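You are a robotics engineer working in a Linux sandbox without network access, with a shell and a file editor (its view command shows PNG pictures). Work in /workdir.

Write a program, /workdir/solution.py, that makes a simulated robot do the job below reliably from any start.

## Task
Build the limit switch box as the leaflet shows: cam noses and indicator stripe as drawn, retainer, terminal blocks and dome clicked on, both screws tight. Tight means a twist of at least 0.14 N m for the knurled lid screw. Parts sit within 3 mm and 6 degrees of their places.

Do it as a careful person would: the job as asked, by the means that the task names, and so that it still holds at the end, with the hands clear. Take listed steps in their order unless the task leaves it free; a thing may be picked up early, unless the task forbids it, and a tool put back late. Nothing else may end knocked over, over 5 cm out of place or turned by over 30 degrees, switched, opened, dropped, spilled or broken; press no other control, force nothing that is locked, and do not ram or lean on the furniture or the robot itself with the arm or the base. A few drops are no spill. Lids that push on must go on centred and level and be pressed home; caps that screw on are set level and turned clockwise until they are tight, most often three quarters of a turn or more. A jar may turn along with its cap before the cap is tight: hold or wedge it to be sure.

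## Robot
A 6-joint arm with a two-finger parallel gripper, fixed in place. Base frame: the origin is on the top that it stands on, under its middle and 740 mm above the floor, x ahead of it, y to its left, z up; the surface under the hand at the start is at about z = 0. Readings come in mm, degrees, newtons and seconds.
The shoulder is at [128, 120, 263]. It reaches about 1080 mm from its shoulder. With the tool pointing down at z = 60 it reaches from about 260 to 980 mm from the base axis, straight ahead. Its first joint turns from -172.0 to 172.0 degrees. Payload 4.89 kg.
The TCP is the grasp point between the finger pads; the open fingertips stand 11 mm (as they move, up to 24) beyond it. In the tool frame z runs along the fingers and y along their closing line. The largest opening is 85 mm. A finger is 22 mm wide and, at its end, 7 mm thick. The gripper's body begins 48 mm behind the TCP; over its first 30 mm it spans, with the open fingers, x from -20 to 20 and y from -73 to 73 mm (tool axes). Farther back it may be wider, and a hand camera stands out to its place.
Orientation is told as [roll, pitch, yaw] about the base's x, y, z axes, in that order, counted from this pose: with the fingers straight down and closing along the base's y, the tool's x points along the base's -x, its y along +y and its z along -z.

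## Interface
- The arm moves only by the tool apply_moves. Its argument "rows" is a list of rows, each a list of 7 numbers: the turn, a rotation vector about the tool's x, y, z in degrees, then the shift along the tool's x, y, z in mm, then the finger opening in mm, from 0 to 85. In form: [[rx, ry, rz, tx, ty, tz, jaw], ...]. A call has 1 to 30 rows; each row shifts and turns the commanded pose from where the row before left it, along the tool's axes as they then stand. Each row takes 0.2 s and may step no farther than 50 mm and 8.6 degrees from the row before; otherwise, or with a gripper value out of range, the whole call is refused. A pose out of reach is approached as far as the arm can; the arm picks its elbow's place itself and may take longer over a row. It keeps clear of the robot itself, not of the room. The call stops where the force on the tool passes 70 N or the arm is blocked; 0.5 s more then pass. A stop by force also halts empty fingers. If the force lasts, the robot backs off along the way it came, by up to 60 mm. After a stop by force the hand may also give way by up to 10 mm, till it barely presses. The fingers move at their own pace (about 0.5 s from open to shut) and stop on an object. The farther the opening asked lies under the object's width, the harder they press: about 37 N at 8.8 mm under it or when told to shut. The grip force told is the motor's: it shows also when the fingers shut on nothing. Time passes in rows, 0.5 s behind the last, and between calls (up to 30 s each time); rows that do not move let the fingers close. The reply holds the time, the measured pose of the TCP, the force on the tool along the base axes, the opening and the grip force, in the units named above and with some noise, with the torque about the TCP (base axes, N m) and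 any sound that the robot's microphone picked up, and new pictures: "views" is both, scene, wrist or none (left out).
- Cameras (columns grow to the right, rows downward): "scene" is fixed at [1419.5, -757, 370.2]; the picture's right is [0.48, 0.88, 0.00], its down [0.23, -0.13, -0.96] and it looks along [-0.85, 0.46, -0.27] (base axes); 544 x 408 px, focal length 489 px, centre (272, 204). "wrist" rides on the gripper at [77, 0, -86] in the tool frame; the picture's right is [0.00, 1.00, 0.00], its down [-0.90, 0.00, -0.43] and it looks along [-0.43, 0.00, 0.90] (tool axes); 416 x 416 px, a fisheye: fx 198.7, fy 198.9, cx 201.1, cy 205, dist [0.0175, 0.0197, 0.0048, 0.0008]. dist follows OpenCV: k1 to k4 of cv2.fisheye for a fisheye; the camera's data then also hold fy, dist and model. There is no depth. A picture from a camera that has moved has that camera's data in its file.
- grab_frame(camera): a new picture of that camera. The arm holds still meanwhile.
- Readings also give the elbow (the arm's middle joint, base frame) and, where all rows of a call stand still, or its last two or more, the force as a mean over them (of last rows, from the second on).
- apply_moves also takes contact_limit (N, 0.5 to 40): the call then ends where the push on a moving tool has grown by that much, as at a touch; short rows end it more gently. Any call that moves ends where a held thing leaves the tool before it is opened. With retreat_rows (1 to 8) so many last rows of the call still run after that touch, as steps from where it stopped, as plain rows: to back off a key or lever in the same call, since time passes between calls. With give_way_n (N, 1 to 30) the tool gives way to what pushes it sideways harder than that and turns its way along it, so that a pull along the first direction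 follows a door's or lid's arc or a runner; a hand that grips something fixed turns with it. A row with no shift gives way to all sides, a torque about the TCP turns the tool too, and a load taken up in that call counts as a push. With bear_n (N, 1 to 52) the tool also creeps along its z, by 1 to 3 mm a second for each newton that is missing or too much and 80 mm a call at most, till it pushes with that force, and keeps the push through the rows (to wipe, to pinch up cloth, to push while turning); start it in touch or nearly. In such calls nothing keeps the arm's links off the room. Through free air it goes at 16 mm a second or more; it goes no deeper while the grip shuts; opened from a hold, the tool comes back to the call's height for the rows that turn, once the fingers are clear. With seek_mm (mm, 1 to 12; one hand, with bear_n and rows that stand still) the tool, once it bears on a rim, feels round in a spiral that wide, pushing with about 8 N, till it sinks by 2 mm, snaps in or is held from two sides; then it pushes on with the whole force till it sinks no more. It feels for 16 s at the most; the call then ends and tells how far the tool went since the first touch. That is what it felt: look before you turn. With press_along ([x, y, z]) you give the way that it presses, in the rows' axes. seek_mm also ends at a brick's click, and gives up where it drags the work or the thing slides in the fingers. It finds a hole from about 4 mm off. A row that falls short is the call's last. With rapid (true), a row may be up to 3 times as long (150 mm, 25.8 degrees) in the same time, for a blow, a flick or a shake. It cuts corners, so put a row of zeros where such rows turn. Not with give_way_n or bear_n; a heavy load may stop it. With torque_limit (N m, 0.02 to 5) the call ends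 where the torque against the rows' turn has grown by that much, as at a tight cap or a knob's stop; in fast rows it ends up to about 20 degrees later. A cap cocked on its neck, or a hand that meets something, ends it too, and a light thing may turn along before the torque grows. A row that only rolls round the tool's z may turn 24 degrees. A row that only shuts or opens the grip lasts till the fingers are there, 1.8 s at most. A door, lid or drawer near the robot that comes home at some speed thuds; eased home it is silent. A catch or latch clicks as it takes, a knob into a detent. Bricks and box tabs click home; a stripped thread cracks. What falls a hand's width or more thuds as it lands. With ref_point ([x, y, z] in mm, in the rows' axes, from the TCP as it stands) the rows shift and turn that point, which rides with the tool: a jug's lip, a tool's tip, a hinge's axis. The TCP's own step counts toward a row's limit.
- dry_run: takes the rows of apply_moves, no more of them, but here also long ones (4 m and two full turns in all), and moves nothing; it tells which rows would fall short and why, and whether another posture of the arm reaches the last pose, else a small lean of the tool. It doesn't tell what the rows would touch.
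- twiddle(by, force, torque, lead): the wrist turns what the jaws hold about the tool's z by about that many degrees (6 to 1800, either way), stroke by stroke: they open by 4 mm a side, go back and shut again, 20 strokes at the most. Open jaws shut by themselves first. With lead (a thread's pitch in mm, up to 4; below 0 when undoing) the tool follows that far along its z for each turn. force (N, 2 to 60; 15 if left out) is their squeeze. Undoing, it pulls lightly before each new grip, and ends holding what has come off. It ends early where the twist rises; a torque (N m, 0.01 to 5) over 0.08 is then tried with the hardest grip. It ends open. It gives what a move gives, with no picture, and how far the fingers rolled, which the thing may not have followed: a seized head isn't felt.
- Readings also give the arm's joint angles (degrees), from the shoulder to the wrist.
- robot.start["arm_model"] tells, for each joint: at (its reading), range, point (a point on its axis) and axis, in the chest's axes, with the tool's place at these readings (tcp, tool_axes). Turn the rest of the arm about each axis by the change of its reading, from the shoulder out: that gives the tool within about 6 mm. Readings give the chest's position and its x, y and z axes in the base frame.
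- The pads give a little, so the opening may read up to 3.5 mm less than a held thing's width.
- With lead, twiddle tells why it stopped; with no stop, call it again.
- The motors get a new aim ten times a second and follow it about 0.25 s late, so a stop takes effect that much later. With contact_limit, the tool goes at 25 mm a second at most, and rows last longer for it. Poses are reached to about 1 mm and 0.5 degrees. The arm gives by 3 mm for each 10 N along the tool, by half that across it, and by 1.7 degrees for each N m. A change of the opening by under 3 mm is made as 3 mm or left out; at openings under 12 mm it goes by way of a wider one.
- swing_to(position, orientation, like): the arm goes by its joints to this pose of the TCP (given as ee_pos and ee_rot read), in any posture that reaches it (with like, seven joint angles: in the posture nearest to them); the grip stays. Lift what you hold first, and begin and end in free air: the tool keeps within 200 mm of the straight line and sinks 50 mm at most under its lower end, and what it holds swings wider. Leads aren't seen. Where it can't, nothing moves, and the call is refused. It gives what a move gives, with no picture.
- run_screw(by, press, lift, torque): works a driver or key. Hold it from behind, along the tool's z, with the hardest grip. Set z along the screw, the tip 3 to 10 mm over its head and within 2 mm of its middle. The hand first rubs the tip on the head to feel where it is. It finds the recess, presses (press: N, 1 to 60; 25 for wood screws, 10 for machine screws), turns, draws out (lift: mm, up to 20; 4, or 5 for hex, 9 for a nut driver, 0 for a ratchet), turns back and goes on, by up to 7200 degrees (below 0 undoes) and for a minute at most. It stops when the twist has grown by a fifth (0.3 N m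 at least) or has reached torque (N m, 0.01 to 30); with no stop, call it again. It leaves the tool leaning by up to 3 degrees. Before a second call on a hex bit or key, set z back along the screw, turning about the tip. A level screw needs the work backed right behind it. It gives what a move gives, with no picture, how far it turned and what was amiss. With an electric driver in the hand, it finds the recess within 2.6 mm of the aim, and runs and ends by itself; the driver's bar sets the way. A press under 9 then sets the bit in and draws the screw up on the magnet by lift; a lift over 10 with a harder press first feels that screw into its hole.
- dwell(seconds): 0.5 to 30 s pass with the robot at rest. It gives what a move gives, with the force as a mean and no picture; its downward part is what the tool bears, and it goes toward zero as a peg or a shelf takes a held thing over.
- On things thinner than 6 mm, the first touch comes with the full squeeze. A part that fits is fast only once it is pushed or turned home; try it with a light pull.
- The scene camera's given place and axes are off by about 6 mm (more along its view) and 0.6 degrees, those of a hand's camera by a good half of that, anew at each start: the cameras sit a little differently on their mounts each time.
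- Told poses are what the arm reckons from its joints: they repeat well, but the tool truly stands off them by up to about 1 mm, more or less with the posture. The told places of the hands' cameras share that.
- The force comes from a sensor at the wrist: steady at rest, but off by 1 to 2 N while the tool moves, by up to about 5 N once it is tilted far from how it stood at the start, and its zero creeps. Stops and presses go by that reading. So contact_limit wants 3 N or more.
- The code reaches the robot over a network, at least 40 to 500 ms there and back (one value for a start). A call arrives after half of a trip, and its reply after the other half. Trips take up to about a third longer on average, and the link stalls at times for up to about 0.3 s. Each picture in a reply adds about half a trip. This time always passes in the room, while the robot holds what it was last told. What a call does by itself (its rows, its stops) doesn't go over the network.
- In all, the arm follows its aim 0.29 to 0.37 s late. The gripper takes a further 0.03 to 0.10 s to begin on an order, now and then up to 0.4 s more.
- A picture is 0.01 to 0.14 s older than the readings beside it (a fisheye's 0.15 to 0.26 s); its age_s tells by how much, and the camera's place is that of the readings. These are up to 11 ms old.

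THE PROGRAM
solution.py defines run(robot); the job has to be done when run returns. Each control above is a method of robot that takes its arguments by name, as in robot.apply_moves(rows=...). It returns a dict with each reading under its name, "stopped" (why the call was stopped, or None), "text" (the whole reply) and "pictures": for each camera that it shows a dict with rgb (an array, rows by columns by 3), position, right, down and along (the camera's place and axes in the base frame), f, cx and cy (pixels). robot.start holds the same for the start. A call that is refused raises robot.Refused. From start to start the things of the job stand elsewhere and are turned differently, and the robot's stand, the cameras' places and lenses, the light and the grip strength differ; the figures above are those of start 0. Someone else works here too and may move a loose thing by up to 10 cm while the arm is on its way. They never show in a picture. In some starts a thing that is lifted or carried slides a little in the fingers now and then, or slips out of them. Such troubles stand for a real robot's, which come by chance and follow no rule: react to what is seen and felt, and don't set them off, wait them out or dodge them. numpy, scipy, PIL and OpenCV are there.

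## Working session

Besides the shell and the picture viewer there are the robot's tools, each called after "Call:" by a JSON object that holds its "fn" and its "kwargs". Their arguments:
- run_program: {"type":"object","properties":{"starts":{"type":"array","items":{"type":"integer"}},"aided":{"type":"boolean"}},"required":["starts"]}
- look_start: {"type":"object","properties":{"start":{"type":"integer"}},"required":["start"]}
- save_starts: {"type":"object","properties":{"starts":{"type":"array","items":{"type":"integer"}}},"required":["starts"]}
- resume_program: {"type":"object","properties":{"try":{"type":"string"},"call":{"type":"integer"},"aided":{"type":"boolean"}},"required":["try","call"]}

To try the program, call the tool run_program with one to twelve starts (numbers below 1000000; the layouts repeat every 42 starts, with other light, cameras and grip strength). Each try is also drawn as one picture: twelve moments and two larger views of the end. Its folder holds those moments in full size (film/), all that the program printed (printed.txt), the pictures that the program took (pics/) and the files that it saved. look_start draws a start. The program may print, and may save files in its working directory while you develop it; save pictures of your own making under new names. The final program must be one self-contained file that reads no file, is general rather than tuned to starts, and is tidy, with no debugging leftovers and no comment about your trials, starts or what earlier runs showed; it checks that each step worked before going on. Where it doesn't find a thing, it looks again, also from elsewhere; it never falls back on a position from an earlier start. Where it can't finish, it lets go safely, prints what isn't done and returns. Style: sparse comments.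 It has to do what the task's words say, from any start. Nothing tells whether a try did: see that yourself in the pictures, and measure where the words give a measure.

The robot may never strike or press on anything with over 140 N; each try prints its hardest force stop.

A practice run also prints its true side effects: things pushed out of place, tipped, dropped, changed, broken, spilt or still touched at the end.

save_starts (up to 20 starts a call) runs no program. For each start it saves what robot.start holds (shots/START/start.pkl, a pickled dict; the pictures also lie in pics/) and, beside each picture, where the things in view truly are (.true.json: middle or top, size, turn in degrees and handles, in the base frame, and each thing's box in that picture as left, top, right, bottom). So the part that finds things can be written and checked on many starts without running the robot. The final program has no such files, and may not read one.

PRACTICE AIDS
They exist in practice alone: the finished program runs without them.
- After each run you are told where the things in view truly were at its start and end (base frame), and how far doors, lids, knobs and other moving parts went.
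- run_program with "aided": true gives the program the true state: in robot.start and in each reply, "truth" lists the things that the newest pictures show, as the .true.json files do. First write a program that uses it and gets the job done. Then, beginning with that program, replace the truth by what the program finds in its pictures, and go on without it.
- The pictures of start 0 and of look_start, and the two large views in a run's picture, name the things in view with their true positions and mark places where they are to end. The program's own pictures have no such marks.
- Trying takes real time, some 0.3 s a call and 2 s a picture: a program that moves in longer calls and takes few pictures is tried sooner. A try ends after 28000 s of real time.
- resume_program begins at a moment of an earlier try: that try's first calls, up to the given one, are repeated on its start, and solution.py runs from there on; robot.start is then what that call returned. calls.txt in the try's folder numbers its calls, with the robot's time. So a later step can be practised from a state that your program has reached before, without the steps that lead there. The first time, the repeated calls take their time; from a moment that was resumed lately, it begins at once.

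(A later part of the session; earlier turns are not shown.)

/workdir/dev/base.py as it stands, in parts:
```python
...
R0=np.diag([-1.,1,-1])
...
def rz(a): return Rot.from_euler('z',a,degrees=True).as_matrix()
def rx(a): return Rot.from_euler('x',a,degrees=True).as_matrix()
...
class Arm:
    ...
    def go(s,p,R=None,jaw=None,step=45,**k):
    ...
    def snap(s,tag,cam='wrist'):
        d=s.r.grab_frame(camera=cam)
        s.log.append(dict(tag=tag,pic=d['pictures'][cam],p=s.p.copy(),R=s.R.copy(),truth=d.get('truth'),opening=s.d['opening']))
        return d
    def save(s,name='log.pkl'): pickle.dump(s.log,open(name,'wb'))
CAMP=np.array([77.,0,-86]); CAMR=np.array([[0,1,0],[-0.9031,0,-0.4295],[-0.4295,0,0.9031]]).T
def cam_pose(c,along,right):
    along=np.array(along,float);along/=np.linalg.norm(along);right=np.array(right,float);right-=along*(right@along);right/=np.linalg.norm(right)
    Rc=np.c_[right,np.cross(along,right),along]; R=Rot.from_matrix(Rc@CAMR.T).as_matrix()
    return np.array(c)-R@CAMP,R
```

```bash
cd /workdir; cat > dev/e1.py <<'E'
def run(robot):
    a=Arm(robot)
    n=np.array([0,-0.866,0.5]); u=np.array([0,0.5,0.866])
    d=a.go([500,-150,330]); print(d['text'])
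    d=a.go([500,-150,330],rz(90)@R0); print(d['text'])
    for h,xs in ((235,(400,470,540,610,680)),(150,(680,610,540,470,400)),(65,(400,470,540,610,690))):
        for x in xs:
            t=np.array([x,-75,0])+u*h
            p,R=cam_pose(t+n*138,-n,[-1,0,0])
            d=a.go(p,R); print(p.round(1),d['ee_pos'],d['ee_rot'],d['joint angles'],d['stopped'])
            a.snap(f'leaf{h}_{x}')
    print(d['text'], list(d))
    a.go([560,-250,250],R0)
    for yaw in (0,90,-90):
        a.go([560,-320,120],rz(yaw)@R0); a.snap(f'box{yaw}')
        a.go([560,-320,200],rz(yaw)@R0); a.snap(f'boxhi{yaw}')
    a.save()
E
cat dev/base.py dev/e1.py > solution.py
```

```text
(no output)
```

Call:
{"fn": "run_program", "kwargs": {"starts": [0], "aided": true}}

```text
start 0: the program ran to its end; ended at 36 s after 45 calls; force stops 0; side effects: none; picture: runs/005_start0/film.png
truly, at the start (base frame, mm): shaft bush middle [542.0, -410.0, 9.0], turned 140.0 degrees; cam shaft middle [715.0, -205.0, 51.0], turned 0.0 degrees; red cam middle [772.0, -499.0, 5.0], turned 19.0 degrees; cam spacer middle [708.0, -455.0, 5.0], turned -35.0 degrees; green cam middle [745.0, -348.0, 5.0], turned 97.0 degrees; microswitch middle [595.0, -541.0, 5.0], turned 81.0 degrees; microswitch middle [474.0, -175.0, 5.0], turned 122.0 degrees; switch insulator middle [449.0, -422.0, 4.0], turned 57.0 degrees; switch box lid middle [290.0, -202.0, 30.0], turned -7.0 degrees; indicator drum middle [919.0, -429.0, 8.0], turned 111.0 degrees; switch retainer middle [311.0, -418.0, 6.0], turned -5.0 degrees; grey terminal block middle [859.0, -245.0, 8.0], turned -103.0 degrees; blue terminal block middle [913.0, -107.0, 8.0], turned 170.0 degrees; yellow terminal block middle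 [914.0, -56.0, 8.0], turned 177.0 degrees; knurled lid screw middle [731.0, -153.0, 6.0], turned -67.0 degrees; knurled lid screw middle [894.0, -336.0, 6.0], turned 118.0 degrees
truly, at the end (base frame, mm): shaft bush middle [542.0, -410.0, 9.0], turned 140.0 degrees; cam shaft middle [715.0, -205.0, 51.0], turned 0.0 degrees; red cam middle [772.0, -499.0, 5.0], turned 19.0 degrees; cam spacer middle [708.0, -455.0, 5.0], turned -35.0 degrees; green cam middle [745.0, -348.0, 5.0], turned 97.0 degrees; microswitch middle [595.0, -541.0, 5.0], turned 81.0 degrees; microswitch middle [474.0, -175.0, 5.0], turned 122.0 degrees; switch insulator middle [449.0, -422.0, 4.0], turned 57.0 degrees; switch box lid middle [290.0, -202.0, 30.0], turned -7.0 degrees; indicator drum middle [919.0, -429.0, 8.0], turned 111.0 degrees; switch retainer middle [311.0, -418.0, 6.0], turned -5.0 degrees; grey terminal block middle [859.0, -245.0, 8.0], turned -103.0 degrees; blue terminal block middle [913.0, -107.0, 8.0], turned 170.0 degrees; yellow terminal block middle [914.0, -56.0, 8.0], turned 177.0 degrees; knurled lid screw middle [731.0, -153.0, 6.0], turned -67.0 degrees; knurled lid screw middle [894.0, -336.0, 6.0], turned 118.0 degrees
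elbow: [40.0, 22.9, 687.0]
joints allow a turn about the tool's z of: [300.0, -50.0]
chest position: [-0.2, 0.1, 263.0]
chest axes: [[1.0, 0.0, 0.0], [0.0, 1.0, 0.0], [0.0, 0.0, 1.0]]
[400.   35.2 245.4] [400.6, 35.4, 244.5] [-0.4, -34.2, 90.2] [-38.8, -14.6, 0.0, 133.8, 96.3, 63.8, -134.2] None
[470.   35.2 245.4] [469.5, 35.3, 244.9] [0.5, -34.5, 89.8] [-32.4, -3.3, 0.0, 125.3, 101.5, 61.6, -127.6] None
[540.   35.2 245.4] [540.2, 34.9, 245.6] [0.1, -34.9, 90.0] [-28.0, 6.3, 0.0, 116.0, 104.1, 59.7, -123.0] None
[610.   35.2 245.4] [610.1, 34.5, 245.8] [-0.2, -34.6, 90.0] [-24.5, 15.0, 0.0, 105.9, 105.1, 58.8, -118.9] None
[680.   35.2 245.4] [679.5, 35.9, 246.0] [-0.1, -34.6, 89.9] [-21.7, 23.5, 0.0, 94.4, 103.7, 58.1, -115.5] None
[680.   -7.3 171.8] [680.2, -8.3, 171.6] [-0.2, -34.7, 90.3] [-25.4, 29.8, 0.0, 96.6, 109.9, 59.0, -120.2] None
[610.   -7.3 171.8] [609.9, -7.5, 171.6] [-0.2, -34.1, 89.7] [-28.3, 21.8, 0.0, 108.8, 113.2, 60.2, -122.6] None
[540.   -7.3 171.8] [540.2, -7.6, 172.5] [0.1, -34.8, 90.1] [-32.3, 14.3, 0.0, 119.0, 112.8, 61.2, -127.8] None
[470.   -7.3 171.8] [470.0, -6.7, 172.2] [0.2, -34.4, 89.9] [-37.2, 5.8, 0.0, 128.9, 112.0, 63.3, -132.6] None
[400.   -7.3 171.8] [400.2, -7.3, 171.3] [-0.2, -34.6, 90.0] [-44.4, -3.7, 0.0, 137.9, 108.6, 65.9, -139.8] None
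[400.  -49.8  98.2] [400.2, -50.5, 98.8] [0.1, -34.7, 90.0] [-49.1, 10.4, 0.0, 138.9, 121.6, 68.2, -144.6] None
[470.  -49.8  98.2] [470.3, -49.0, 97.6] [0.3, -34.5, 90.0] [-41.6, 17.5, 0.0, 129.7, 122.4, 65.2, -137.2] None
[540.  -49.8  98.2] [539.4, -50.0, 97.9] [0.2, -34.5, 90.0] [-36.3, 24.0, 0.0, 119.6, 121.3, 63.0, -131.8] None
[610.  -49.8  98.2] [610.0, -50.1, 98.5] [-0.2, -34.2, 90.2] [-32.1, 30.4, 0.0, 109.0, 119.5, 61.5, -127.3] None
[690.  -49.8  98.2] [689.8, -50.1, 98.8] [0.0, -34.9, 90.1] [-28.4, 38.2, 0.0, 95.0, 114.7, 59.8, -123.5] None
time_s: 22.4
ee_pos: [689.8, -50.1, 98.8]
ee_rot: [0.0, -34.9, 90.1]
contact_force: [-0.5, 0.2, 0.5]
torque: [-0.05, -0.02, -0.1]
opening: 85.0
grasp_force: 0.0
joint angles: [-28.4, 38.2, 0.0, 95.0, 114.7, 59.8, -123.5]
elbow: [294.2, -119.0, 597.1]
joints allow a turn about the tool's z of: [290.0, -50.0]
chest position: [-0.2, 0.1, 263.0]
chest axes: [[1.0, 0.0, 0.0], [0.0, 1.0, 0.0], [0.0, 0.0, 1.0]] ['stopped', 'text', 'time_s', 'ee_pos', 'ee_rot', 'contact_force', 'torque', 'opening', 'grasp_force', 'joint angles', 'elbow', "joints allow a turn about the tool's z of", 'chest position', 'chest axes', 'truth', 'pictures']
```

```bash
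cd /workdir; ls runs/005_start0 runs/005_start0/pics | head -40; head -30 runs/005_start0/printed.txt; head runs/005_start0/calls.txt; cat > dev/vis.py <<'E'
import pickle,numpy as np,cv2
from PIL import Image
def mont(ims,cols,path,labels=None):
    h=max(i.shape[0] for i in ims);w=max(i.shape[1] for i in ims);rows=(len(ims)+cols-1)//cols
    M=np.zeros((rows*h,cols*w,3),np.uint8)
    for k,i in enumerate(ims):
        i=np.ascontiguousarray(i).copy()
        if i.ndim==2: i=np.dstack([i]*3)
        i=np.clip(i,0,255).astype(np.uint8)
        if labels: cv2.putText(i,str(labels[k]),(3,14),0,0.45,(255,255,0),1)
        M[(k//cols)*h:(k//cols)*h+i.shape[0],(k%cols)*w:(k%cols)*w+i.shape[1]]=i
    Image.fromarray(M).save(path,quality=92) if path.endswith('jpg') else Image.fromarray(M).save(path)
def proj(c,P):
    Q=(np.asarray(P,float)-c['position'])@np.array([c['right'],c['down'],c['along']]).T
    if c.get('model')=='fisheye':
        r=np.hypot(Q[...,0],Q[...,1]);t=np.arctan2(r,Q[...,2]);k=c['dist'];t2=t*t
        td=t*(1+t2*(k[0]+t2*(k[1]+t2*(k[2]+t2*k[3]))))/np.maximum(r,1e-9)
        return np.stack([c['cx']+c['f']*td*Q[...,0],c['cy']+c['fy']*td*Q[...,1]],-1)
    return np.stack([c['cx']+c['f']*Q[...,0]/Q[...,2],c['cy']+c['f']*Q[...,1]/Q[...,2]],-1)
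def plane(c,o,ex,ey,w,h,s,interp=cv2.INTER_CUBIC):
    X,Y=np.meshgrid((np.arange(int(w*s))+.5)/s-w/2,(np.arange(int(h*s))+.5)/s-h/2)
    P=np.array(o)+X[...,None]*np.array(ex)+Y[...,None]*np.array(ey)
    m=proj(c,P).astype(np.float32)
    return cv2.remap(c['rgb'],m[...,0],m[...,1],interp)
E
python3 - <<'E'
import sys;sys.path.insert(0,'/workdir/dev')
from vis import *
L=pickle.load(open('/workdir/runs/005_start0/log.pkl','rb'))
mont([l['pic']['rgb'][::-1,::-1] for l in L[:15:2]]+[l['pic']['rgb'] for l in L[15:19]],4,'/workdir/v/a.png')
E
```

```text
runs/005_start0:
calls.txt
film
film.png
log.pkl
pics
printed.txt
solution.py

runs/005_start0/pics:
000_scene.json
000_scene.png
000_wrist.json
000_wrist.png
005_wrist.json
005_wrist.png
007_wrist.json
007_wrist.png
009_wrist.json
009_wrist.png
011_wrist.json
011_wrist.png
013_wrist.json
013_wrist.png
016_wrist.json
016_wrist.png
018_wrist.json
018_wrist.png
020_wrist.json
020_wrist.png
022_wrist.json
022_wrist.png
024_wrist.json
024_wrist.png
027_wrist.json
027_wrist.png
029_wrist.json
029_wrist.png
031_wrist.json
031_wrist.png
time_s: 1.1
ee_pos: [500.6, -149.7, 330.0]
ee_rot: [0.2, 0.0, 0.0]
contact_force: [0.1, -0.7, 0.1]
torque: [0.11, 0.02, 0.0]
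opening: 85.0
grasp_force: 0.1
joint angles: [-35.6, -3.9, 0.0, 110.9, 106.9, 89.9, -35.6]
elbow: [40.0, 22.9, 687.0]
joints allow a turn about the tool's z of: [210.0, -140.0]
chest position: [-0.2, 0.1, 263.0]
chest axes: [[1.0, 0.0, 0.0], [0.0, 1.0, 0.0], [0.0, 0.0, 1.0]]
time_s: 4.2
ee_pos: [499.7, -150.7, 329.8]
ee_rot: [0.2, -0.1, 90.1]
contact_force: [-0.6, 0.5, 0.3]
torque: [-0.07, -0.08, 0.01]
opening: 85.0
grasp_force: 0.1
joint angles: [-35.7, -3.9, 0.0, 111.0, 106.8, 90.1, -125.7]
elbow: [40.0, 22.9, 687.0]
joints allow a turn about the tool's z of: [300.0, -50.0]
chest position: [-0.2, 0.1, 263.0]
chest axes: [[1.0, 0.0, 0.0], [0.0, 1.0, 0.0], [0.0, 0.0, 1.0]]
[400.   35.2 245.4] [400.6, 35.4, 244.5] [-0.4, -34.2, 90.2] [-38.8, -14.6, 0.0, 133.8, 96.3, 63.8, -134.2] None
[470.   35.2 245.4] [469.5, 35.3, 244.9] [0.5, -34.5, 89.8] [-32.4, -3.3, 0.0, 125.3, 101.5, 61.6, -127.6] None
[540.   35.2 245.4] [540.2, 34.9, 245.6] [0.1, -34.9, 90.0] [-28.0, 6.3, 0.0, 116.0, 104.1, 59.7, -123.0] None
[610.   35.2 245.4] [610.1, 34.5, 245.8] [-0.2, -34.6, 90.0] [-24.5, 15.0, 0.0, 105.9, 105.1, 58.8, -118.9] None
[680.   35.2 245.4] [679.5, 35.9, 246.0] [-0.1, -34.6, 89.9] [-21.7, 23.5, 0.0, 94.4, 103.7, 58.1, -115.5] None
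[680.   -7.3 171.8] [680.2, -8.3, 171.6] [-0.2, -34.7, 90.3] [-25.4, 29.8, 0.0, 96.6, 109.9, 59.0, -120.2] None
1 1.1 s apply_moves
2 4.2 s apply_moves
3 6.0 s apply_moves
4 6.1 s grab_frame
5 7.2 s apply_moves
6 7.3 s grab_frame
7 8.4 s apply_moves
8 8.4 s grab_frame
9 9.6 s apply_moves
10 9.6 s grab_frame
```

View /workdir/v/a.png

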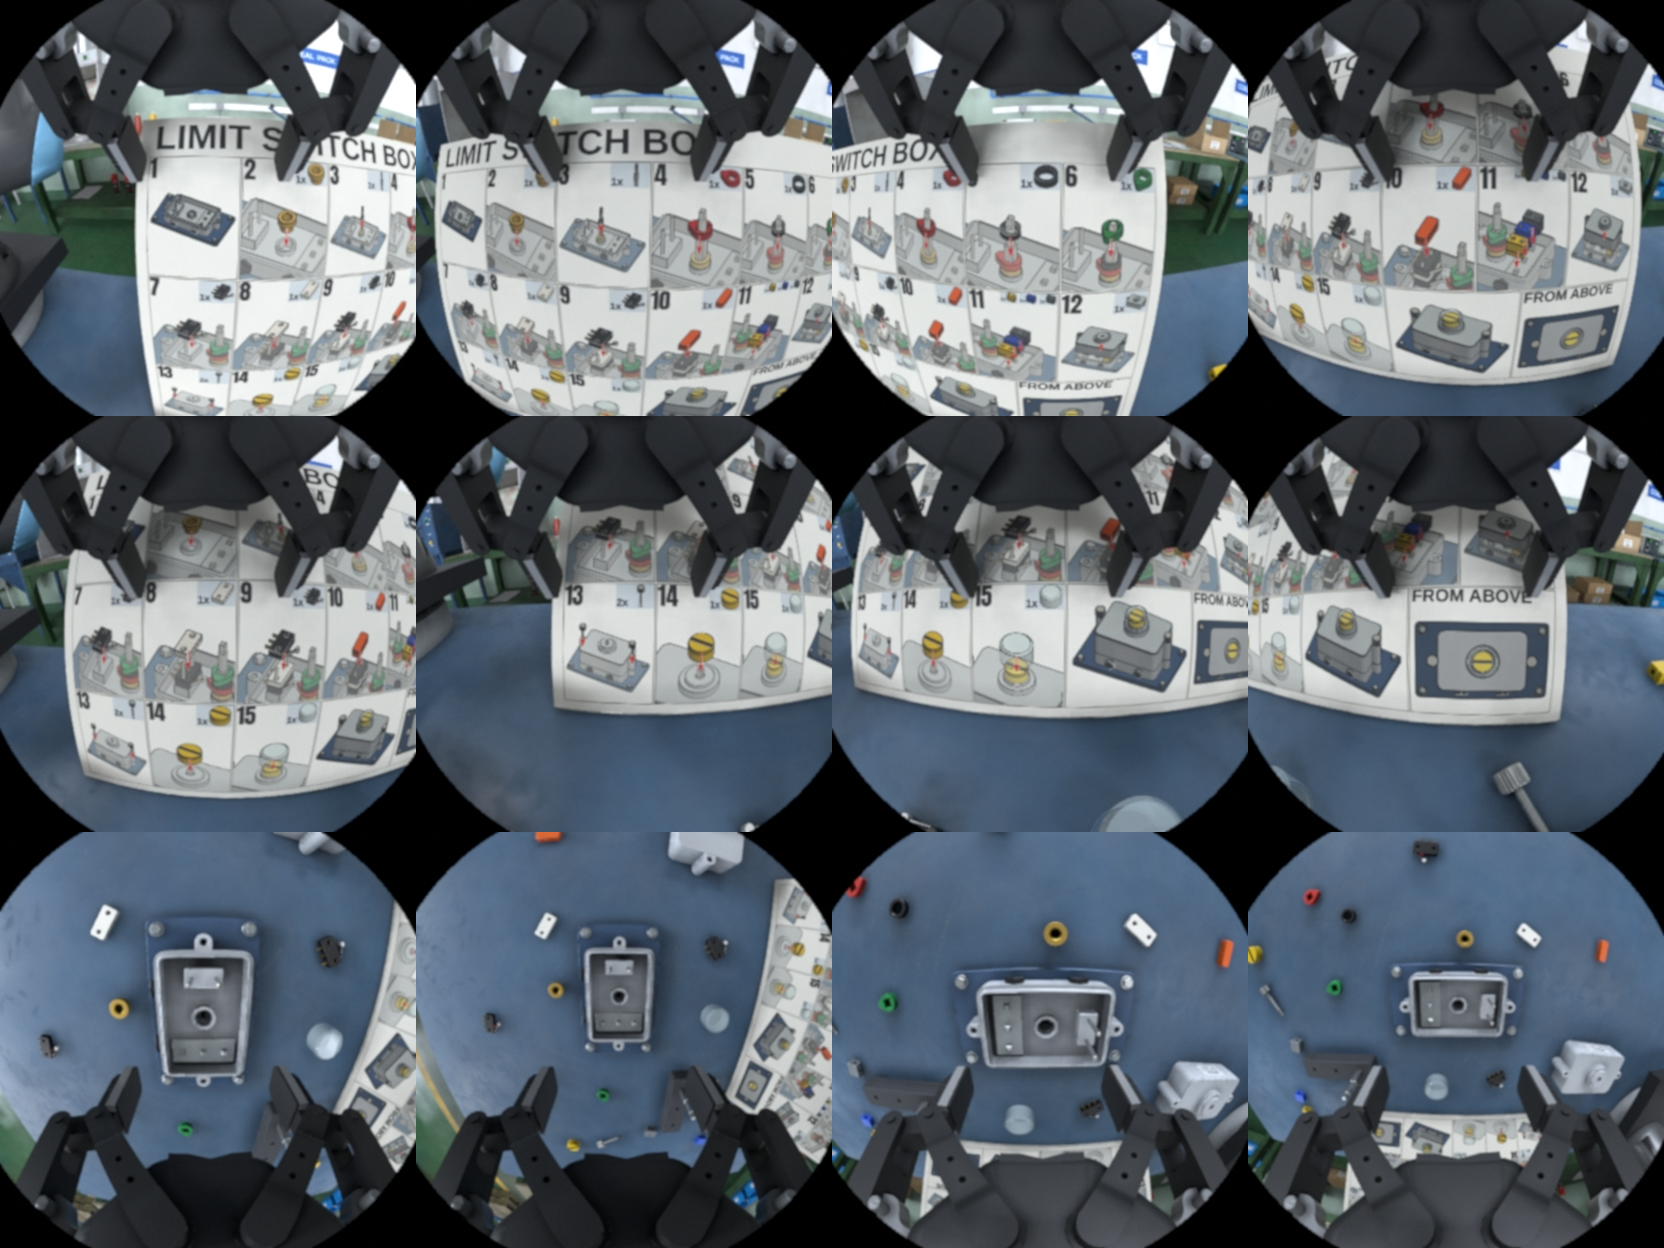

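```bash
cd /workdir; cat > dev/e1.py <<'E'
def run(robot):
    a=Arm(robot)
    n=np.array([0,-0.866,0.5]); u=np.array([0,0.5,0.866])
    d=a.go([500,-200,330])
    d=a.go([500,-200,330],rz(-90)@R0)
    R=rx(30)@rz(-90)@R0
    for h,xs in ((235,(375,443,511,580,648,716)),(150,(716,648,580,511,443,375))):
        for x in xs:
            t=np.array([x,-75,0])+u*h
            c=t+n*72+u*10
            p=c-R@CAMP
            d=a.go(p,R); print(p.round(1),d['ee_pos'],d['ee_rot'],d['stopped'])
            a.snap(f'leaf{h}_{x}')
    a.go([500,-200,250])
    a.save()
E
cat dev/base.py dev/e1.py > solution.py
```

```text
(no output)
```

Call:
{"fn": "run_program", "kwargs": {"starts": [0]}}

```text
start 0: the program ran to its end; ended at 21 s after 27 calls; force stops 0; side effects: none; picture: runs/006_start0/film.png
truly, at the start (base frame, mm): shaft bush middle [542.0, -410.0, 9.0], turned 140.0 degrees; cam shaft middle [715.0, -205.0, 51.0], turned 0.0 degrees; red cam middle [772.0, -499.0, 5.0], turned 19.0 degrees; cam spacer middle [708.0, -455.0, 5.0], turned -35.0 degrees; green cam middle [745.0, -348.0, 5.0], turned 97.0 degrees; microswitch middle [595.0, -541.0, 5.0], turned 81.0 degrees; microswitch middle [474.0, -175.0, 5.0], turned 122.0 degrees; switch insulator middle [449.0, -422.0, 4.0], turned 57.0 degrees; switch box lid middle [290.0, -202.0, 30.0], turned -7.0 degrees; indicator drum middle [919.0, -429.0, 8.0], turned 111.0 degrees; switch retainer middle [311.0, -418.0, 6.0], turned -5.0 degrees; grey terminal block middle [859.0, -245.0, 8.0], turned -103.0 degrees; blue terminal block middle [913.0, -107.0, 8.0], turned 170.0 degrees; yellow terminal block middle [914.0, -56.0, 8.0], turned 177.0 degrees; knurled lid screw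 middle [731.0, -153.0, 6.0], turned -67.0 degrees; knurled lid screw middle [894.0, -336.0, 6.0], turned 118.0 degrees
truly, at the end (base frame, mm): shaft bush middle [542.0, -410.0, 9.0], turned 140.0 degrees; cam shaft middle [715.0, -205.0, 51.0], turned 0.0 degrees; red cam middle [772.0, -499.0, 5.0], turned 19.0 degrees; cam spacer middle [708.0, -455.0, 5.0], turned -35.0 degrees; green cam middle [745.0, -348.0, 5.0], turned 97.0 degrees; microswitch middle [595.0, -541.0, 5.0], turned 81.0 degrees; microswitch middle [474.0, -175.0, 5.0], turned 122.0 degrees; switch insulator middle [449.0, -422.0, 4.0], turned 57.0 degrees; switch box lid middle [290.0, -202.0, 30.0], turned -7.0 degrees; indicator drum middle [919.0, -429.0, 8.0], turned 111.0 degrees; switch retainer middle [311.0, -418.0, 6.0], turned -5.0 degrees; grey terminal block middle [859.0, -245.0, 8.0], turned -103.0 degrees; blue terminal block middle [913.0, -107.0, 8.0], turned 170.0 degrees; yellow terminal block middle [914.0, -56.0, 8.0], turned 177.0 degrees; knurled lid screw middle [731.0, -153.0, 6.0], turned -67.0 degrees; knurled lid screw middle [894.0, -336.0, 6.0], turned 118.0 degrees
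[375.  -38.5 135.2] [374.9, -39.0, 134.8] [0.1, 29.9, -89.9] None
[443.  -38.5 135.2] [443.5, -38.2, 134.7] [-0.2, 29.8, -89.9] None
[511.  -38.5 135.2] [510.6, -38.2, 135.9] [0.0, 30.2, -90.3] None
[580.  -38.5 135.2] [580.7, -39.1, 135.2] [0.1, 30.2, -89.8] None
[648.  -38.5 135.2] [647.8, -39.0, 135.0] [-0.3, 29.8, -90.0] None
[716.  -38.5 135.2] [716.2, -38.8, 135.4] [0.0, 30.2, -90.4] None
[716.  -81.   61.6] [716.1, -81.2, 61.5] [0.2, 29.9, -89.6] None
[648.  -81.   61.6] [647.7, -81.1, 61.7] [0.5, 29.8, -90.1] None
[580.  -81.   61.6] [580.2, -81.6, 62.3] [0.1, 30.0, -89.8] None
[511.  -81.   61.6] [510.9, -80.8, 62.0] [-0.3, 30.0, -90.1] None
[443.  -81.   61.6] [443.4, -80.7, 62.0] [0.0, 30.2, -90.1] None
[375.  -81.   61.6] [375.3, -81.0, 60.9] [0.1, 30.1, -90.1] None
```

```bash
cd /workdir; python3 - <<'E'
import sys;sys.path.insert(0,'/workdir/dev')
from vis import *
L=pickle.load(open('/workdir/runs/006_start0/log.pkl','rb'))
u=np.array([0,0.5,0.866])
ims=[]
for l in L:
    h,x=map(float,l['tag'][4:].split('_'))
    ims.append(plane(l['pic'],np.array([x,-75,0])+u*(h-8),[1,0,0],-u,84,92,6))
mont(ims[:6],3,'v/a.png');mont(ims[:5:-1],3,'v/b.png')
E
```

```text
(no output)
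```

View /workdir/v/a.png

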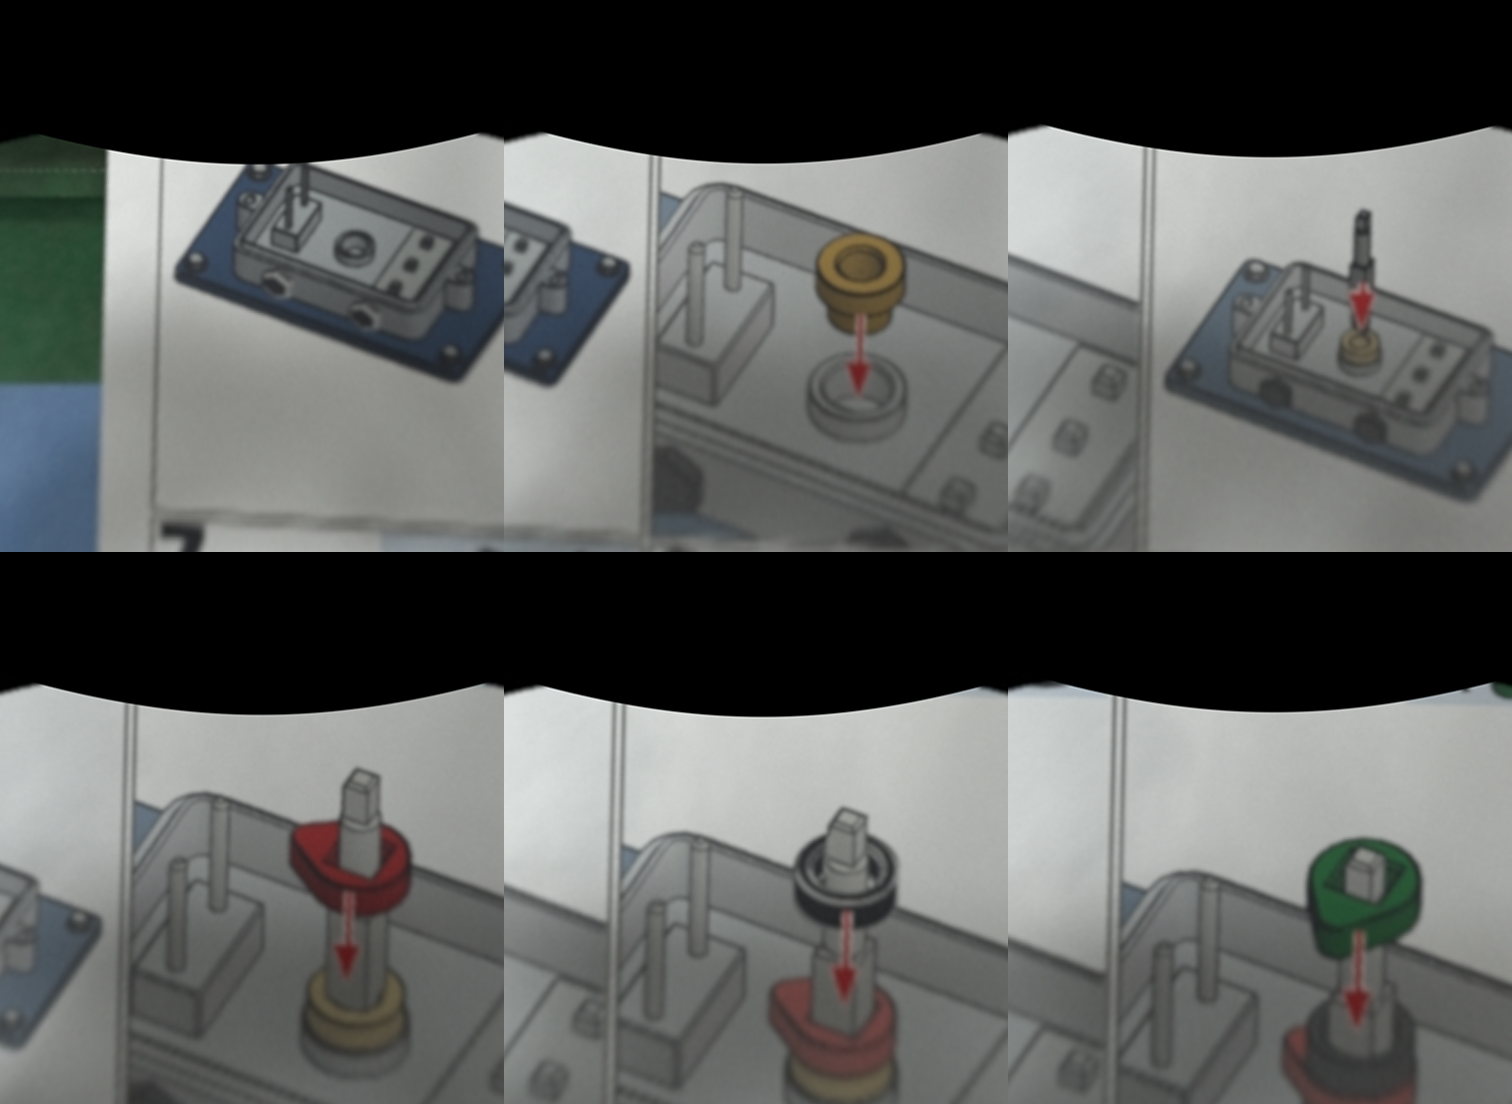

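View /workdir/v/b.png

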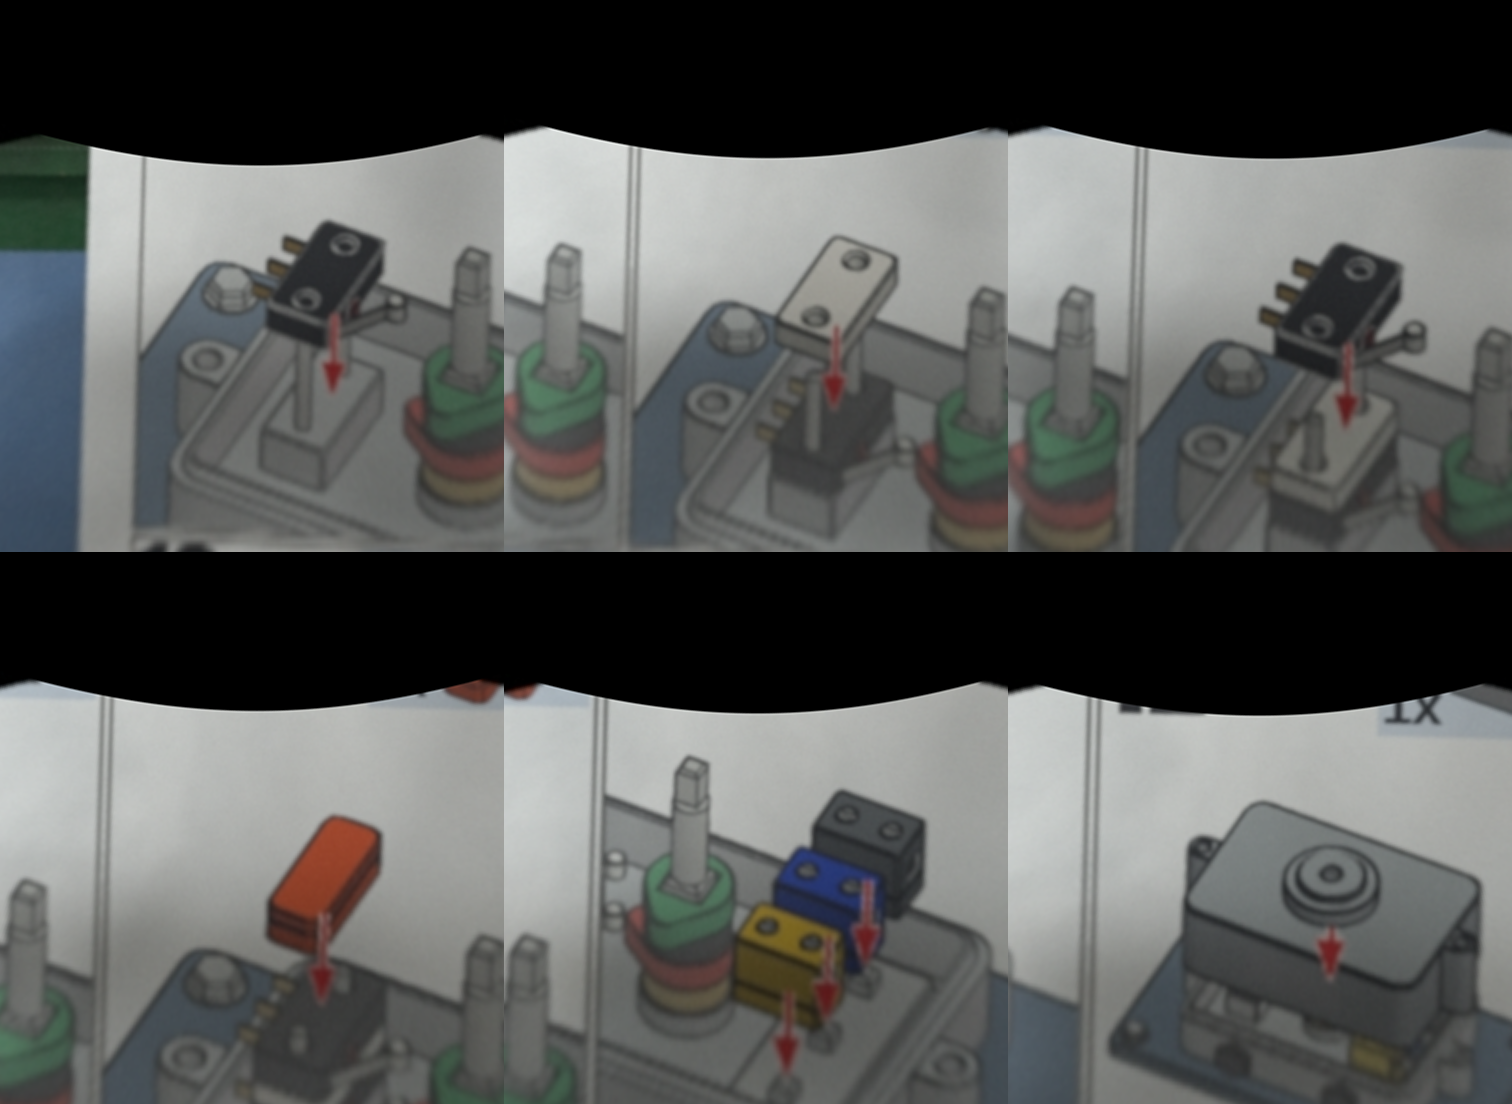

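```bash
cd /workdir; pip list 2>/dev/null | head -60; which gcc g++ cc; python3 - <<'E'
import sys;sys.path.insert(0,'/workdir/dev')
from vis import *
ims=[];S=[]
for i in list(range(45))+[84,85]:
    d=pickle.load(open(f'/workdir/shots/{i}/start.pkl','rb'))
    w=d['pictures']['wrist'];im=w['rgb'];ims.append(im[::1,::1])
    g=cv2.cvtColor(im,cv2.COLOR_RGB2GRAY).astype(np.float32)
    g1=cv2.GaussianBlur(g,(0,0),0.7);g2=cv2.GaussianBlur(g,(0,0),2.0)
    m=lambda g:np.percentile(np.hypot(cv2.Sobel(g,5,1,0),cv2.Sobel(g,5,0,1))[60:350,60:350],99.5)
    S.append((round(float(m(g1)/m(g2)),2),i,round(float((g-g1)[370:400,170:230].std()),2),w['cx'],w['cy'],w['f']))
print(sorted(S))
mont([cv2.resize(i,None,fx=.66,fy=.66,interpolation=cv2.INTER_AREA) for i in ims[:42]],7,'v/a.jpg',labels=list(range(42)))
E
```

```text
[(1.53, 29, 0.69, 201.1, 205.0, 198.7), (1.58, 85, 0.74, 201.1, 205.0, 198.7), (1.6, 7, 1.35, 201.1, 205.0, 198.7), (1.64, 43, 0.53, 201.1, 205.0, 198.7), (1.66, 21, 0.74, 201.1, 205.0, 198.7), (1.69, 19, 0.64, 201.1, 205.0, 198.7), (1.7, 0, 0.57, 201.1, 205.0, 198.7), (1.71, 42, 0.5, 201.1, 205.0, 198.7), (1.72, 23, 0.88, 201.1, 205.0, 198.7), (1.73, 34, 1.58, 201.1, 205.0, 198.7), (1.76, 3, 0.89, 201.1, 205.0, 198.7), (1.76, 26, 1.02, 201.1, 205.0, 198.7), (1.76, 44, 0.98, 201.1, 205.0, 198.7), (1.78, 10, 1.24, 201.1, 205.0, 198.7), (1.78, 16, 0.54, 201.1, 205.0, 198.7), (1.81, 31, 0.69, 201.1, 205.0, 198.7), (1.82, 2, 1.0, 201.1, 205.0, 198.7), (1.84, 22, 1.27, 201.1, 205.0, 198.7), (1.85, 11, 0.56, 201.1, 205.0, 198.7), (1.85, 24, 0.82, 201.1, 205.0, 198.7), (1.85, 25, 0.44, 201.1, 205.0, 198.7), (1.86, 8, 0.92, 201.1, 205.0, 198.7), (1.86, 28, 0.91, 201.1, 205.0, 198.7), (1.86, 38, 0.84, 201.1, 205.0, 198.7), (1.87, 41, 1.56, 201.1, 205.0, 198.7), (1.89, 9, 0.71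, 201.1, 205.0, 198.7), (1.89, 35, 0.54, 201.1, 205.0, 198.7), (1.9, 37, 1.0, 201.1, 205.0, 198.7), (1.9, 39, 1.11, 201.1, 205.0, 198.7), (1.91, 1, 0.9, 201.1, 205.0, 198.7), (1.94, 4, 0.95, 201.1, 205.0, 198.7), (1.94, 36, 0.64, 201.1, 205.0, 198.7), (1.95, 32, 0.77, 201.1, 205.0, 198.7), (1.97, 5, 0.82, 201.1, 205.0, 198.7), (1.98, 15, 0.79, 201.1, 205.0, 198.7), (2.0, 18, 1.46, 201.1, 205.0, 198.7), (2.01, 12, 1.08, 201.1, 205.0, 198.7), (2.01, 17, 1.1, 201.1, 205.0, 198.7), (2.02, 13, 1.27, 201.1, 205.0, 198.7), (2.06, 84, 0.69, 201.1, 205.0, 198.7), (2.09, 20, 0.91, 201.1, 205.0, 198.7), (2.11, 14, 0.85, 201.1, 205.0, 198.7), (2.12, 6, 1.21, 201.1, 205.0, 198.7), (2.17, 40, 1.5, 201.1, 205.0, 198.7), (2.18, 30, 1.25, 201.1, 205.0, 198.7), (2.18, 33, 1.07, 201.1, 205.0, 198.7), (2.2, 27, 1.59, 201.1, 205.0, 198.7)]which: no gcc in (/usr/local/sbin:/usr/local/bin:/usr/sbin:/usr/bin:/sbin:/bin)
which: no g++ in (/usr/local/sbin:/usr/local/bin:/usr/sbin:/usr/bin:/sbin:/bin)
which: no cc in (/usr/local/sbin:/usr/local/bin:/usr/sbin:/usr/bin:/sbin:/bin)
```

View /workdir/v/a.jpg

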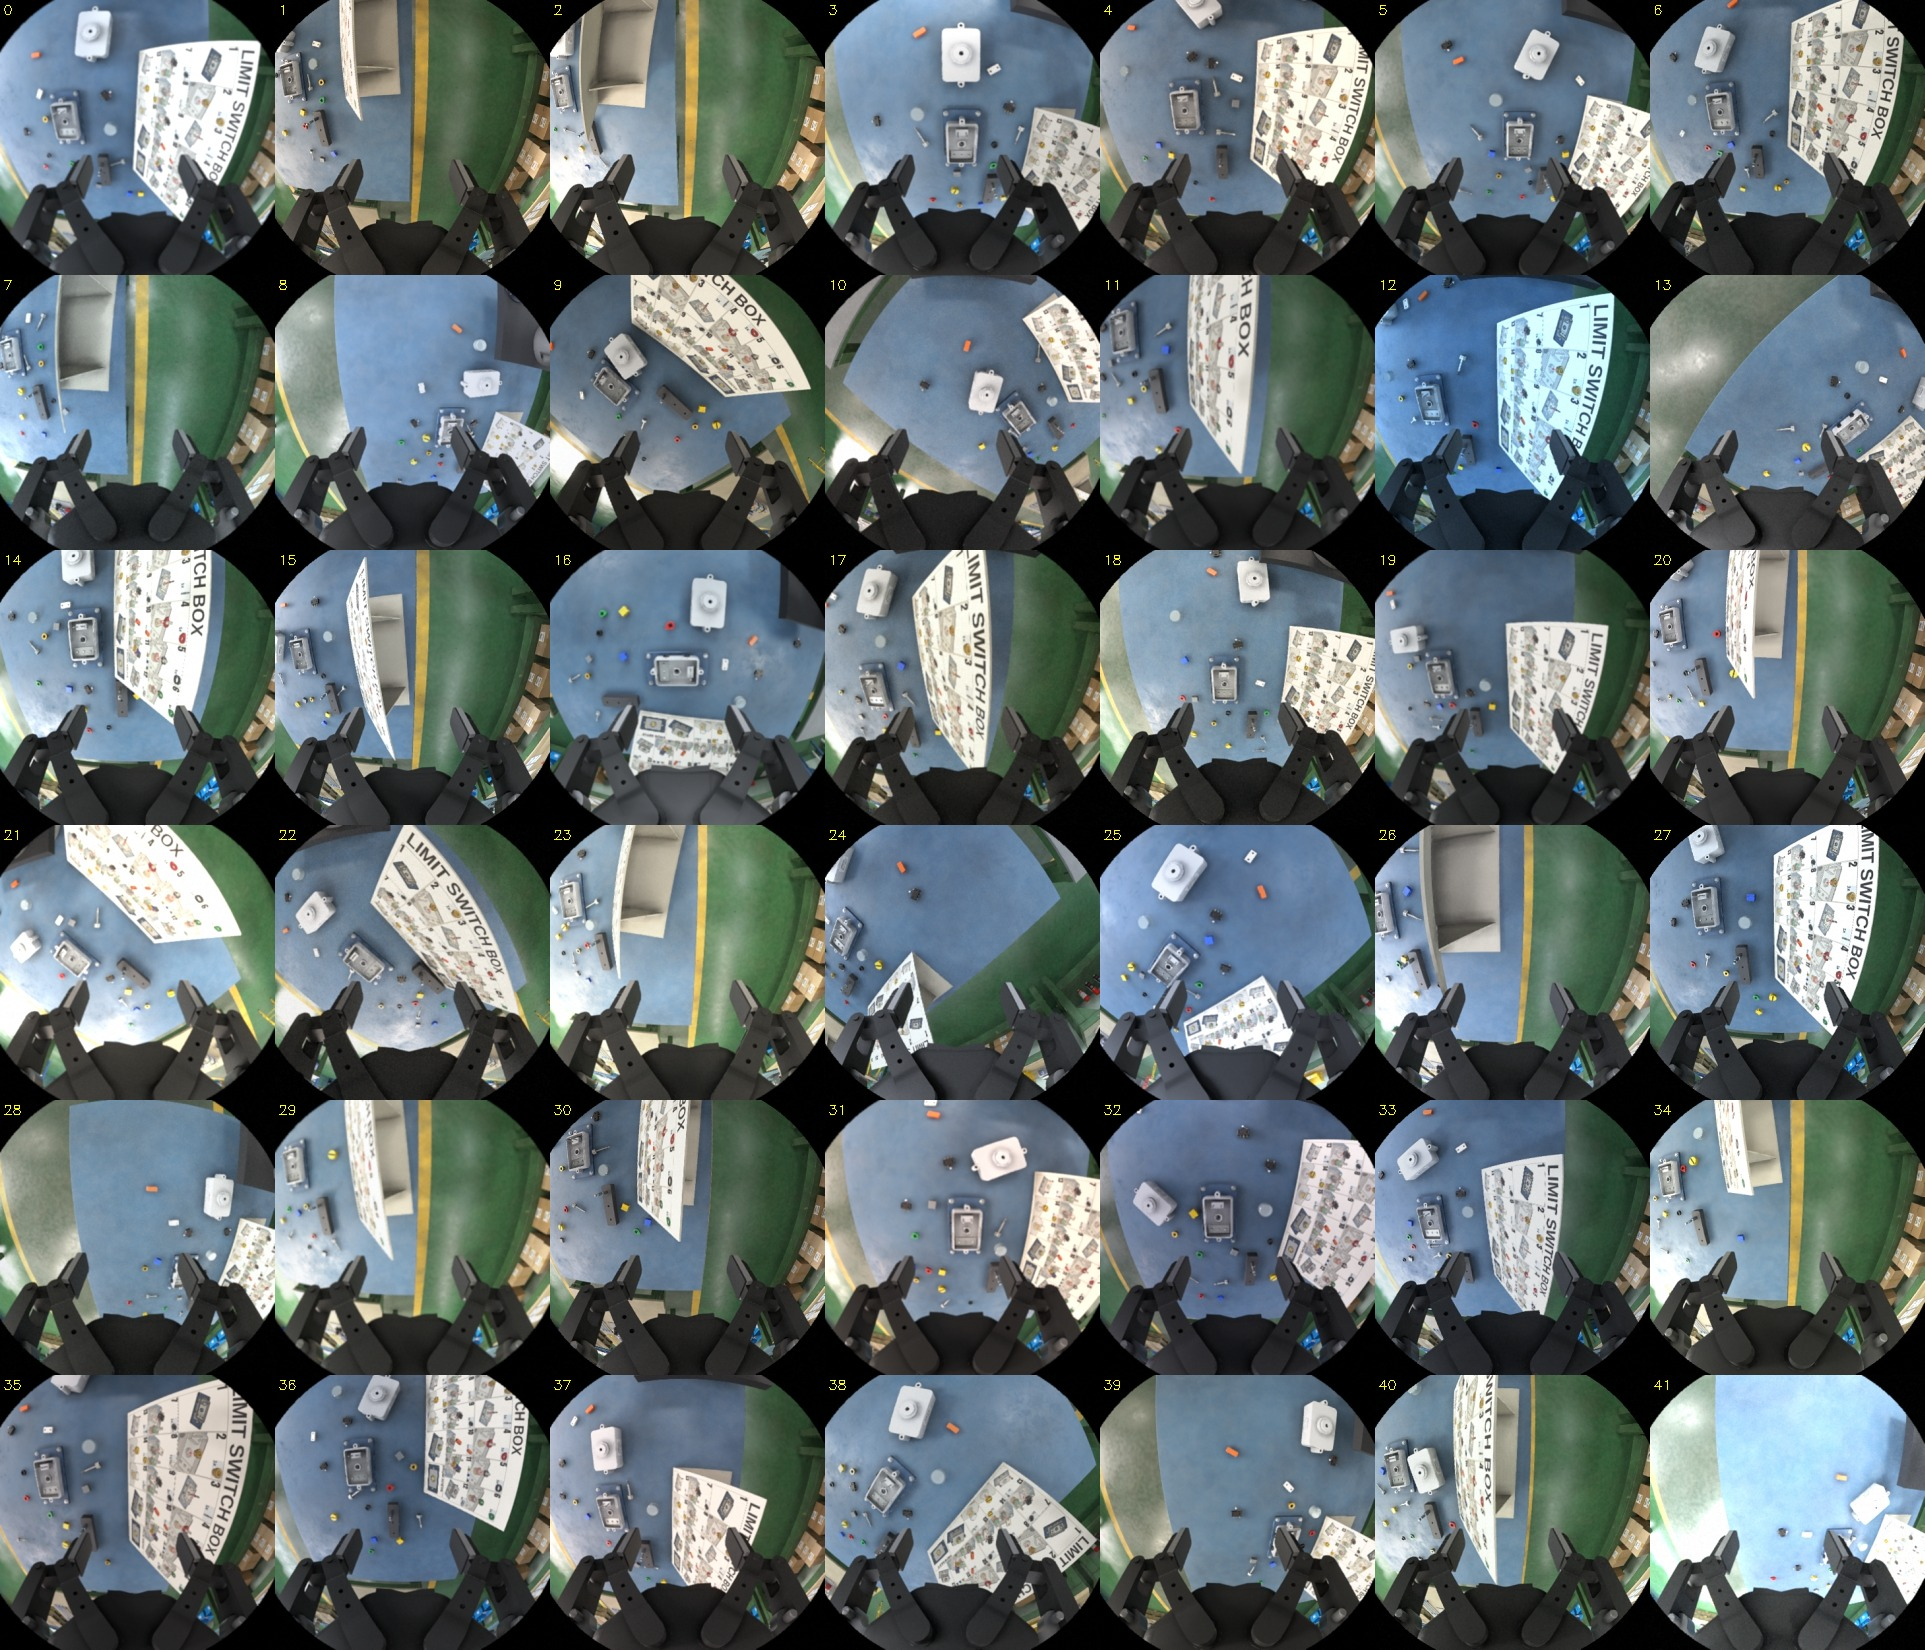

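```bash
cd /workdir; python3 - <<'E'
import json,numpy as np
for s in (33,6,27,30,40,14):
    t=json.load(open(f'shots/{s}/pics/000_scene.true.json'))['things']
    print(s,[(a['name'][:9],a['centre'][:2],a['yaw']) for a in t])
E
python3 - <<'E'
import sys;sys.path.insert(0,'/workdir/dev')
from vis import *
ims=[]
for s in (33,6,27,14):
    d=pickle.load(open(f'/workdir/shots/{s}/start.pkl','rb'))
    ims.append(plane(d['pictures']['wrist'],[550,-350,5],[1,0,0],[0,-1,0],1000,700,0.9))
mont(ims,2,'/workdir/v/a.jpg')
E
```

```text
33 [('shaft bus', [698.0, -277.0], 60.0), ('cam shaft', [715.0, -205.0], 0.0), ('red cam', [669.0, -466.0], 105.0), ('cam space', [751.0, -566.0], 78.0), ('green cam', [621.0, -472.0], 65.0), ('microswit', [333.0, -559.0], -148.0), ('microswit', [452.0, -192.0], 176.0), ('switch in', [304.0, -182.0], 27.0), ('switch bo', [320.0, -340.0], 114.0), ('indicator', [816.0, -370.0], -170.0), ('switch re', [152.0, -302.0], -11.0), ('grey term', [735.0, -506.0], 72.0), ('blue term', [552.0, -436.0], -105.0), ('yellow te', [809.0, -323.0], -97.0), ('knurled l', [657.0, -336.0], 94.0), ('knurled l', [709.0, -346.0], -63.0)]
6 [('shaft bus', [868.0, -92.0], 165.0), ('cam shaft', [715.0, -205.0], 0.0), ('red cam', [705.0, -422.0], -99.0), ('cam space', [641.0, -145.0], 9.0), ('green cam', [728.0, -369.0], -161.0), ('microswit', [98.0, -365.0], -173.0), ('microswit', [324.0, -511.0], 128.0), ('switch in', [636.0, -542.0], 41.0), ('switch bo', [343.0, -321.0], -25.0), ('indicator', [915.0, -131.0], 1.0), ('switch re', [187.0, -265.0], 36.0), ('grey term', [782.0, -406.0], 6.0), ('blue term', [685.0, -307.0], 110.0), ('yellow te', [932.0, -302.0], -114.0), ('knurled l', [827.0, -260.0], 3.0), ('knurled l', [579.0, -153.0], -50.0)]
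27 [('shaft bus', [750.0, -333.0], 167.0), ('cam shaft', [665.0, -255.0], 0.0), ('red cam', [718.0, -493.0], 29.0), ('cam space', [850.0, -376.0], 33.0), ('green cam', [875.0, -225.0], 144.0), ('microswit', [532.0, -548.0], -110.0), ('microswit', [473.0, -466.0], 10.0), ('switch in', [119.0, -350.0], 158.0), ('switch bo', [273.0, -358.0], -164.0), ('indicator', [867.0, -155.0], 170.0), ('switch re', [193.0, -488.0], -2.0), ('grey term', [991.0, -398.0], -140.0), ('blue term', [483.0, -211.0], 84.0), ('yellow te', [962.0, -223.0], -140.0), ('knurled l', [826.0, -313.0], -9.0), ('knurled l', [702.0, -413.0], -25.0)]
30 [('shaft bus', [441.0, -474.0], 103.0), ('cam shaft', [565.0, -255.0], 0.0), ('red cam', [614.0, -508.0], -11.0), ('cam space', [288.0, -479.0], 26.0), ('green cam', [724.0, -165.0], 145.0), ('microswit', [280.0, -299.0], -91.0), ('microswit', [323.0, -536.0], -23.0), ('switch in', [200.0, -308.0], 28.0), ('switch bo', [170.0, -403.0], 3.0), ('indicator', [695.0, -573.0], -37.0), ('switch re', [41.0, -476.0], 15.0), ('grey term', [766.0, -607.0], -9.0), ('blue term', [686.0, -117.0], 163.0), ('yellow te', [627.0, -197.0], -119.0), ('knurled l', [410.0, -276.0], 97.0), ('knurled l', [616.0, -419.0], 55.0)]
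40 [('shaft bus', [928.0, -319.0], 61.0), ('cam shaft', [715.0, -255.0], 0.0), ('red cam', [787.0, -181.0], -145.0), ('cam space', [876.0, -488.0], -103.0), ('green cam', [861.0, -420.0], 67.0), ('microswit', [426.0, -528.0], 129.0), ('microswit', [320.0, -561.0], -177.0), ('switch in', [231.0, -545.0], 11.0), ('switch bo', [572.0, -235.0], 12.0), ('indicator', [790.0, -573.0], 70.0), ('switch re', [241.0, -481.0], -9.0), ('grey term', [1006.0, -430.0], -112.0), ('blue term', [545.0, -470.0], -131.0), ('yellow te', [718.0, -466.0], -170.0), ('knurled l', [693.0, -393.0], -80.0), ('knurled l', [616.0, -517.0], -130.0)]
14 [('shaft bus', [525.0, -421.0], -53.0), ('cam shaft', [715.0, -155.0], 0.0), ('red cam', [943.0, -313.0], -141.0), ('cam space', [920.0, -220.0], -78.0), ('green cam', [707.0, -506.0], -48.0), ('microswit', [734.0, -280.0], 111.0), ('microswit', [420.0, -586.0], 172.0), ('switch in', [432.0, -333.0], -1.0), ('switch bo', [296.0, -281.0], 4.0), ('indicator', [822.0, -315.0], 102.0), ('switch re', [188.0, -266.0], 14.0), ('grey term', [498.0, -368.0], 166.0), ('blue term', [730.0, -357.0], -101.0), ('yellow te', [752.0, -100.0], 41.0), ('knurled l', [787.0, 22.0], 31.0), ('knurled l', [558.0, -488.0], -135.0)]
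```

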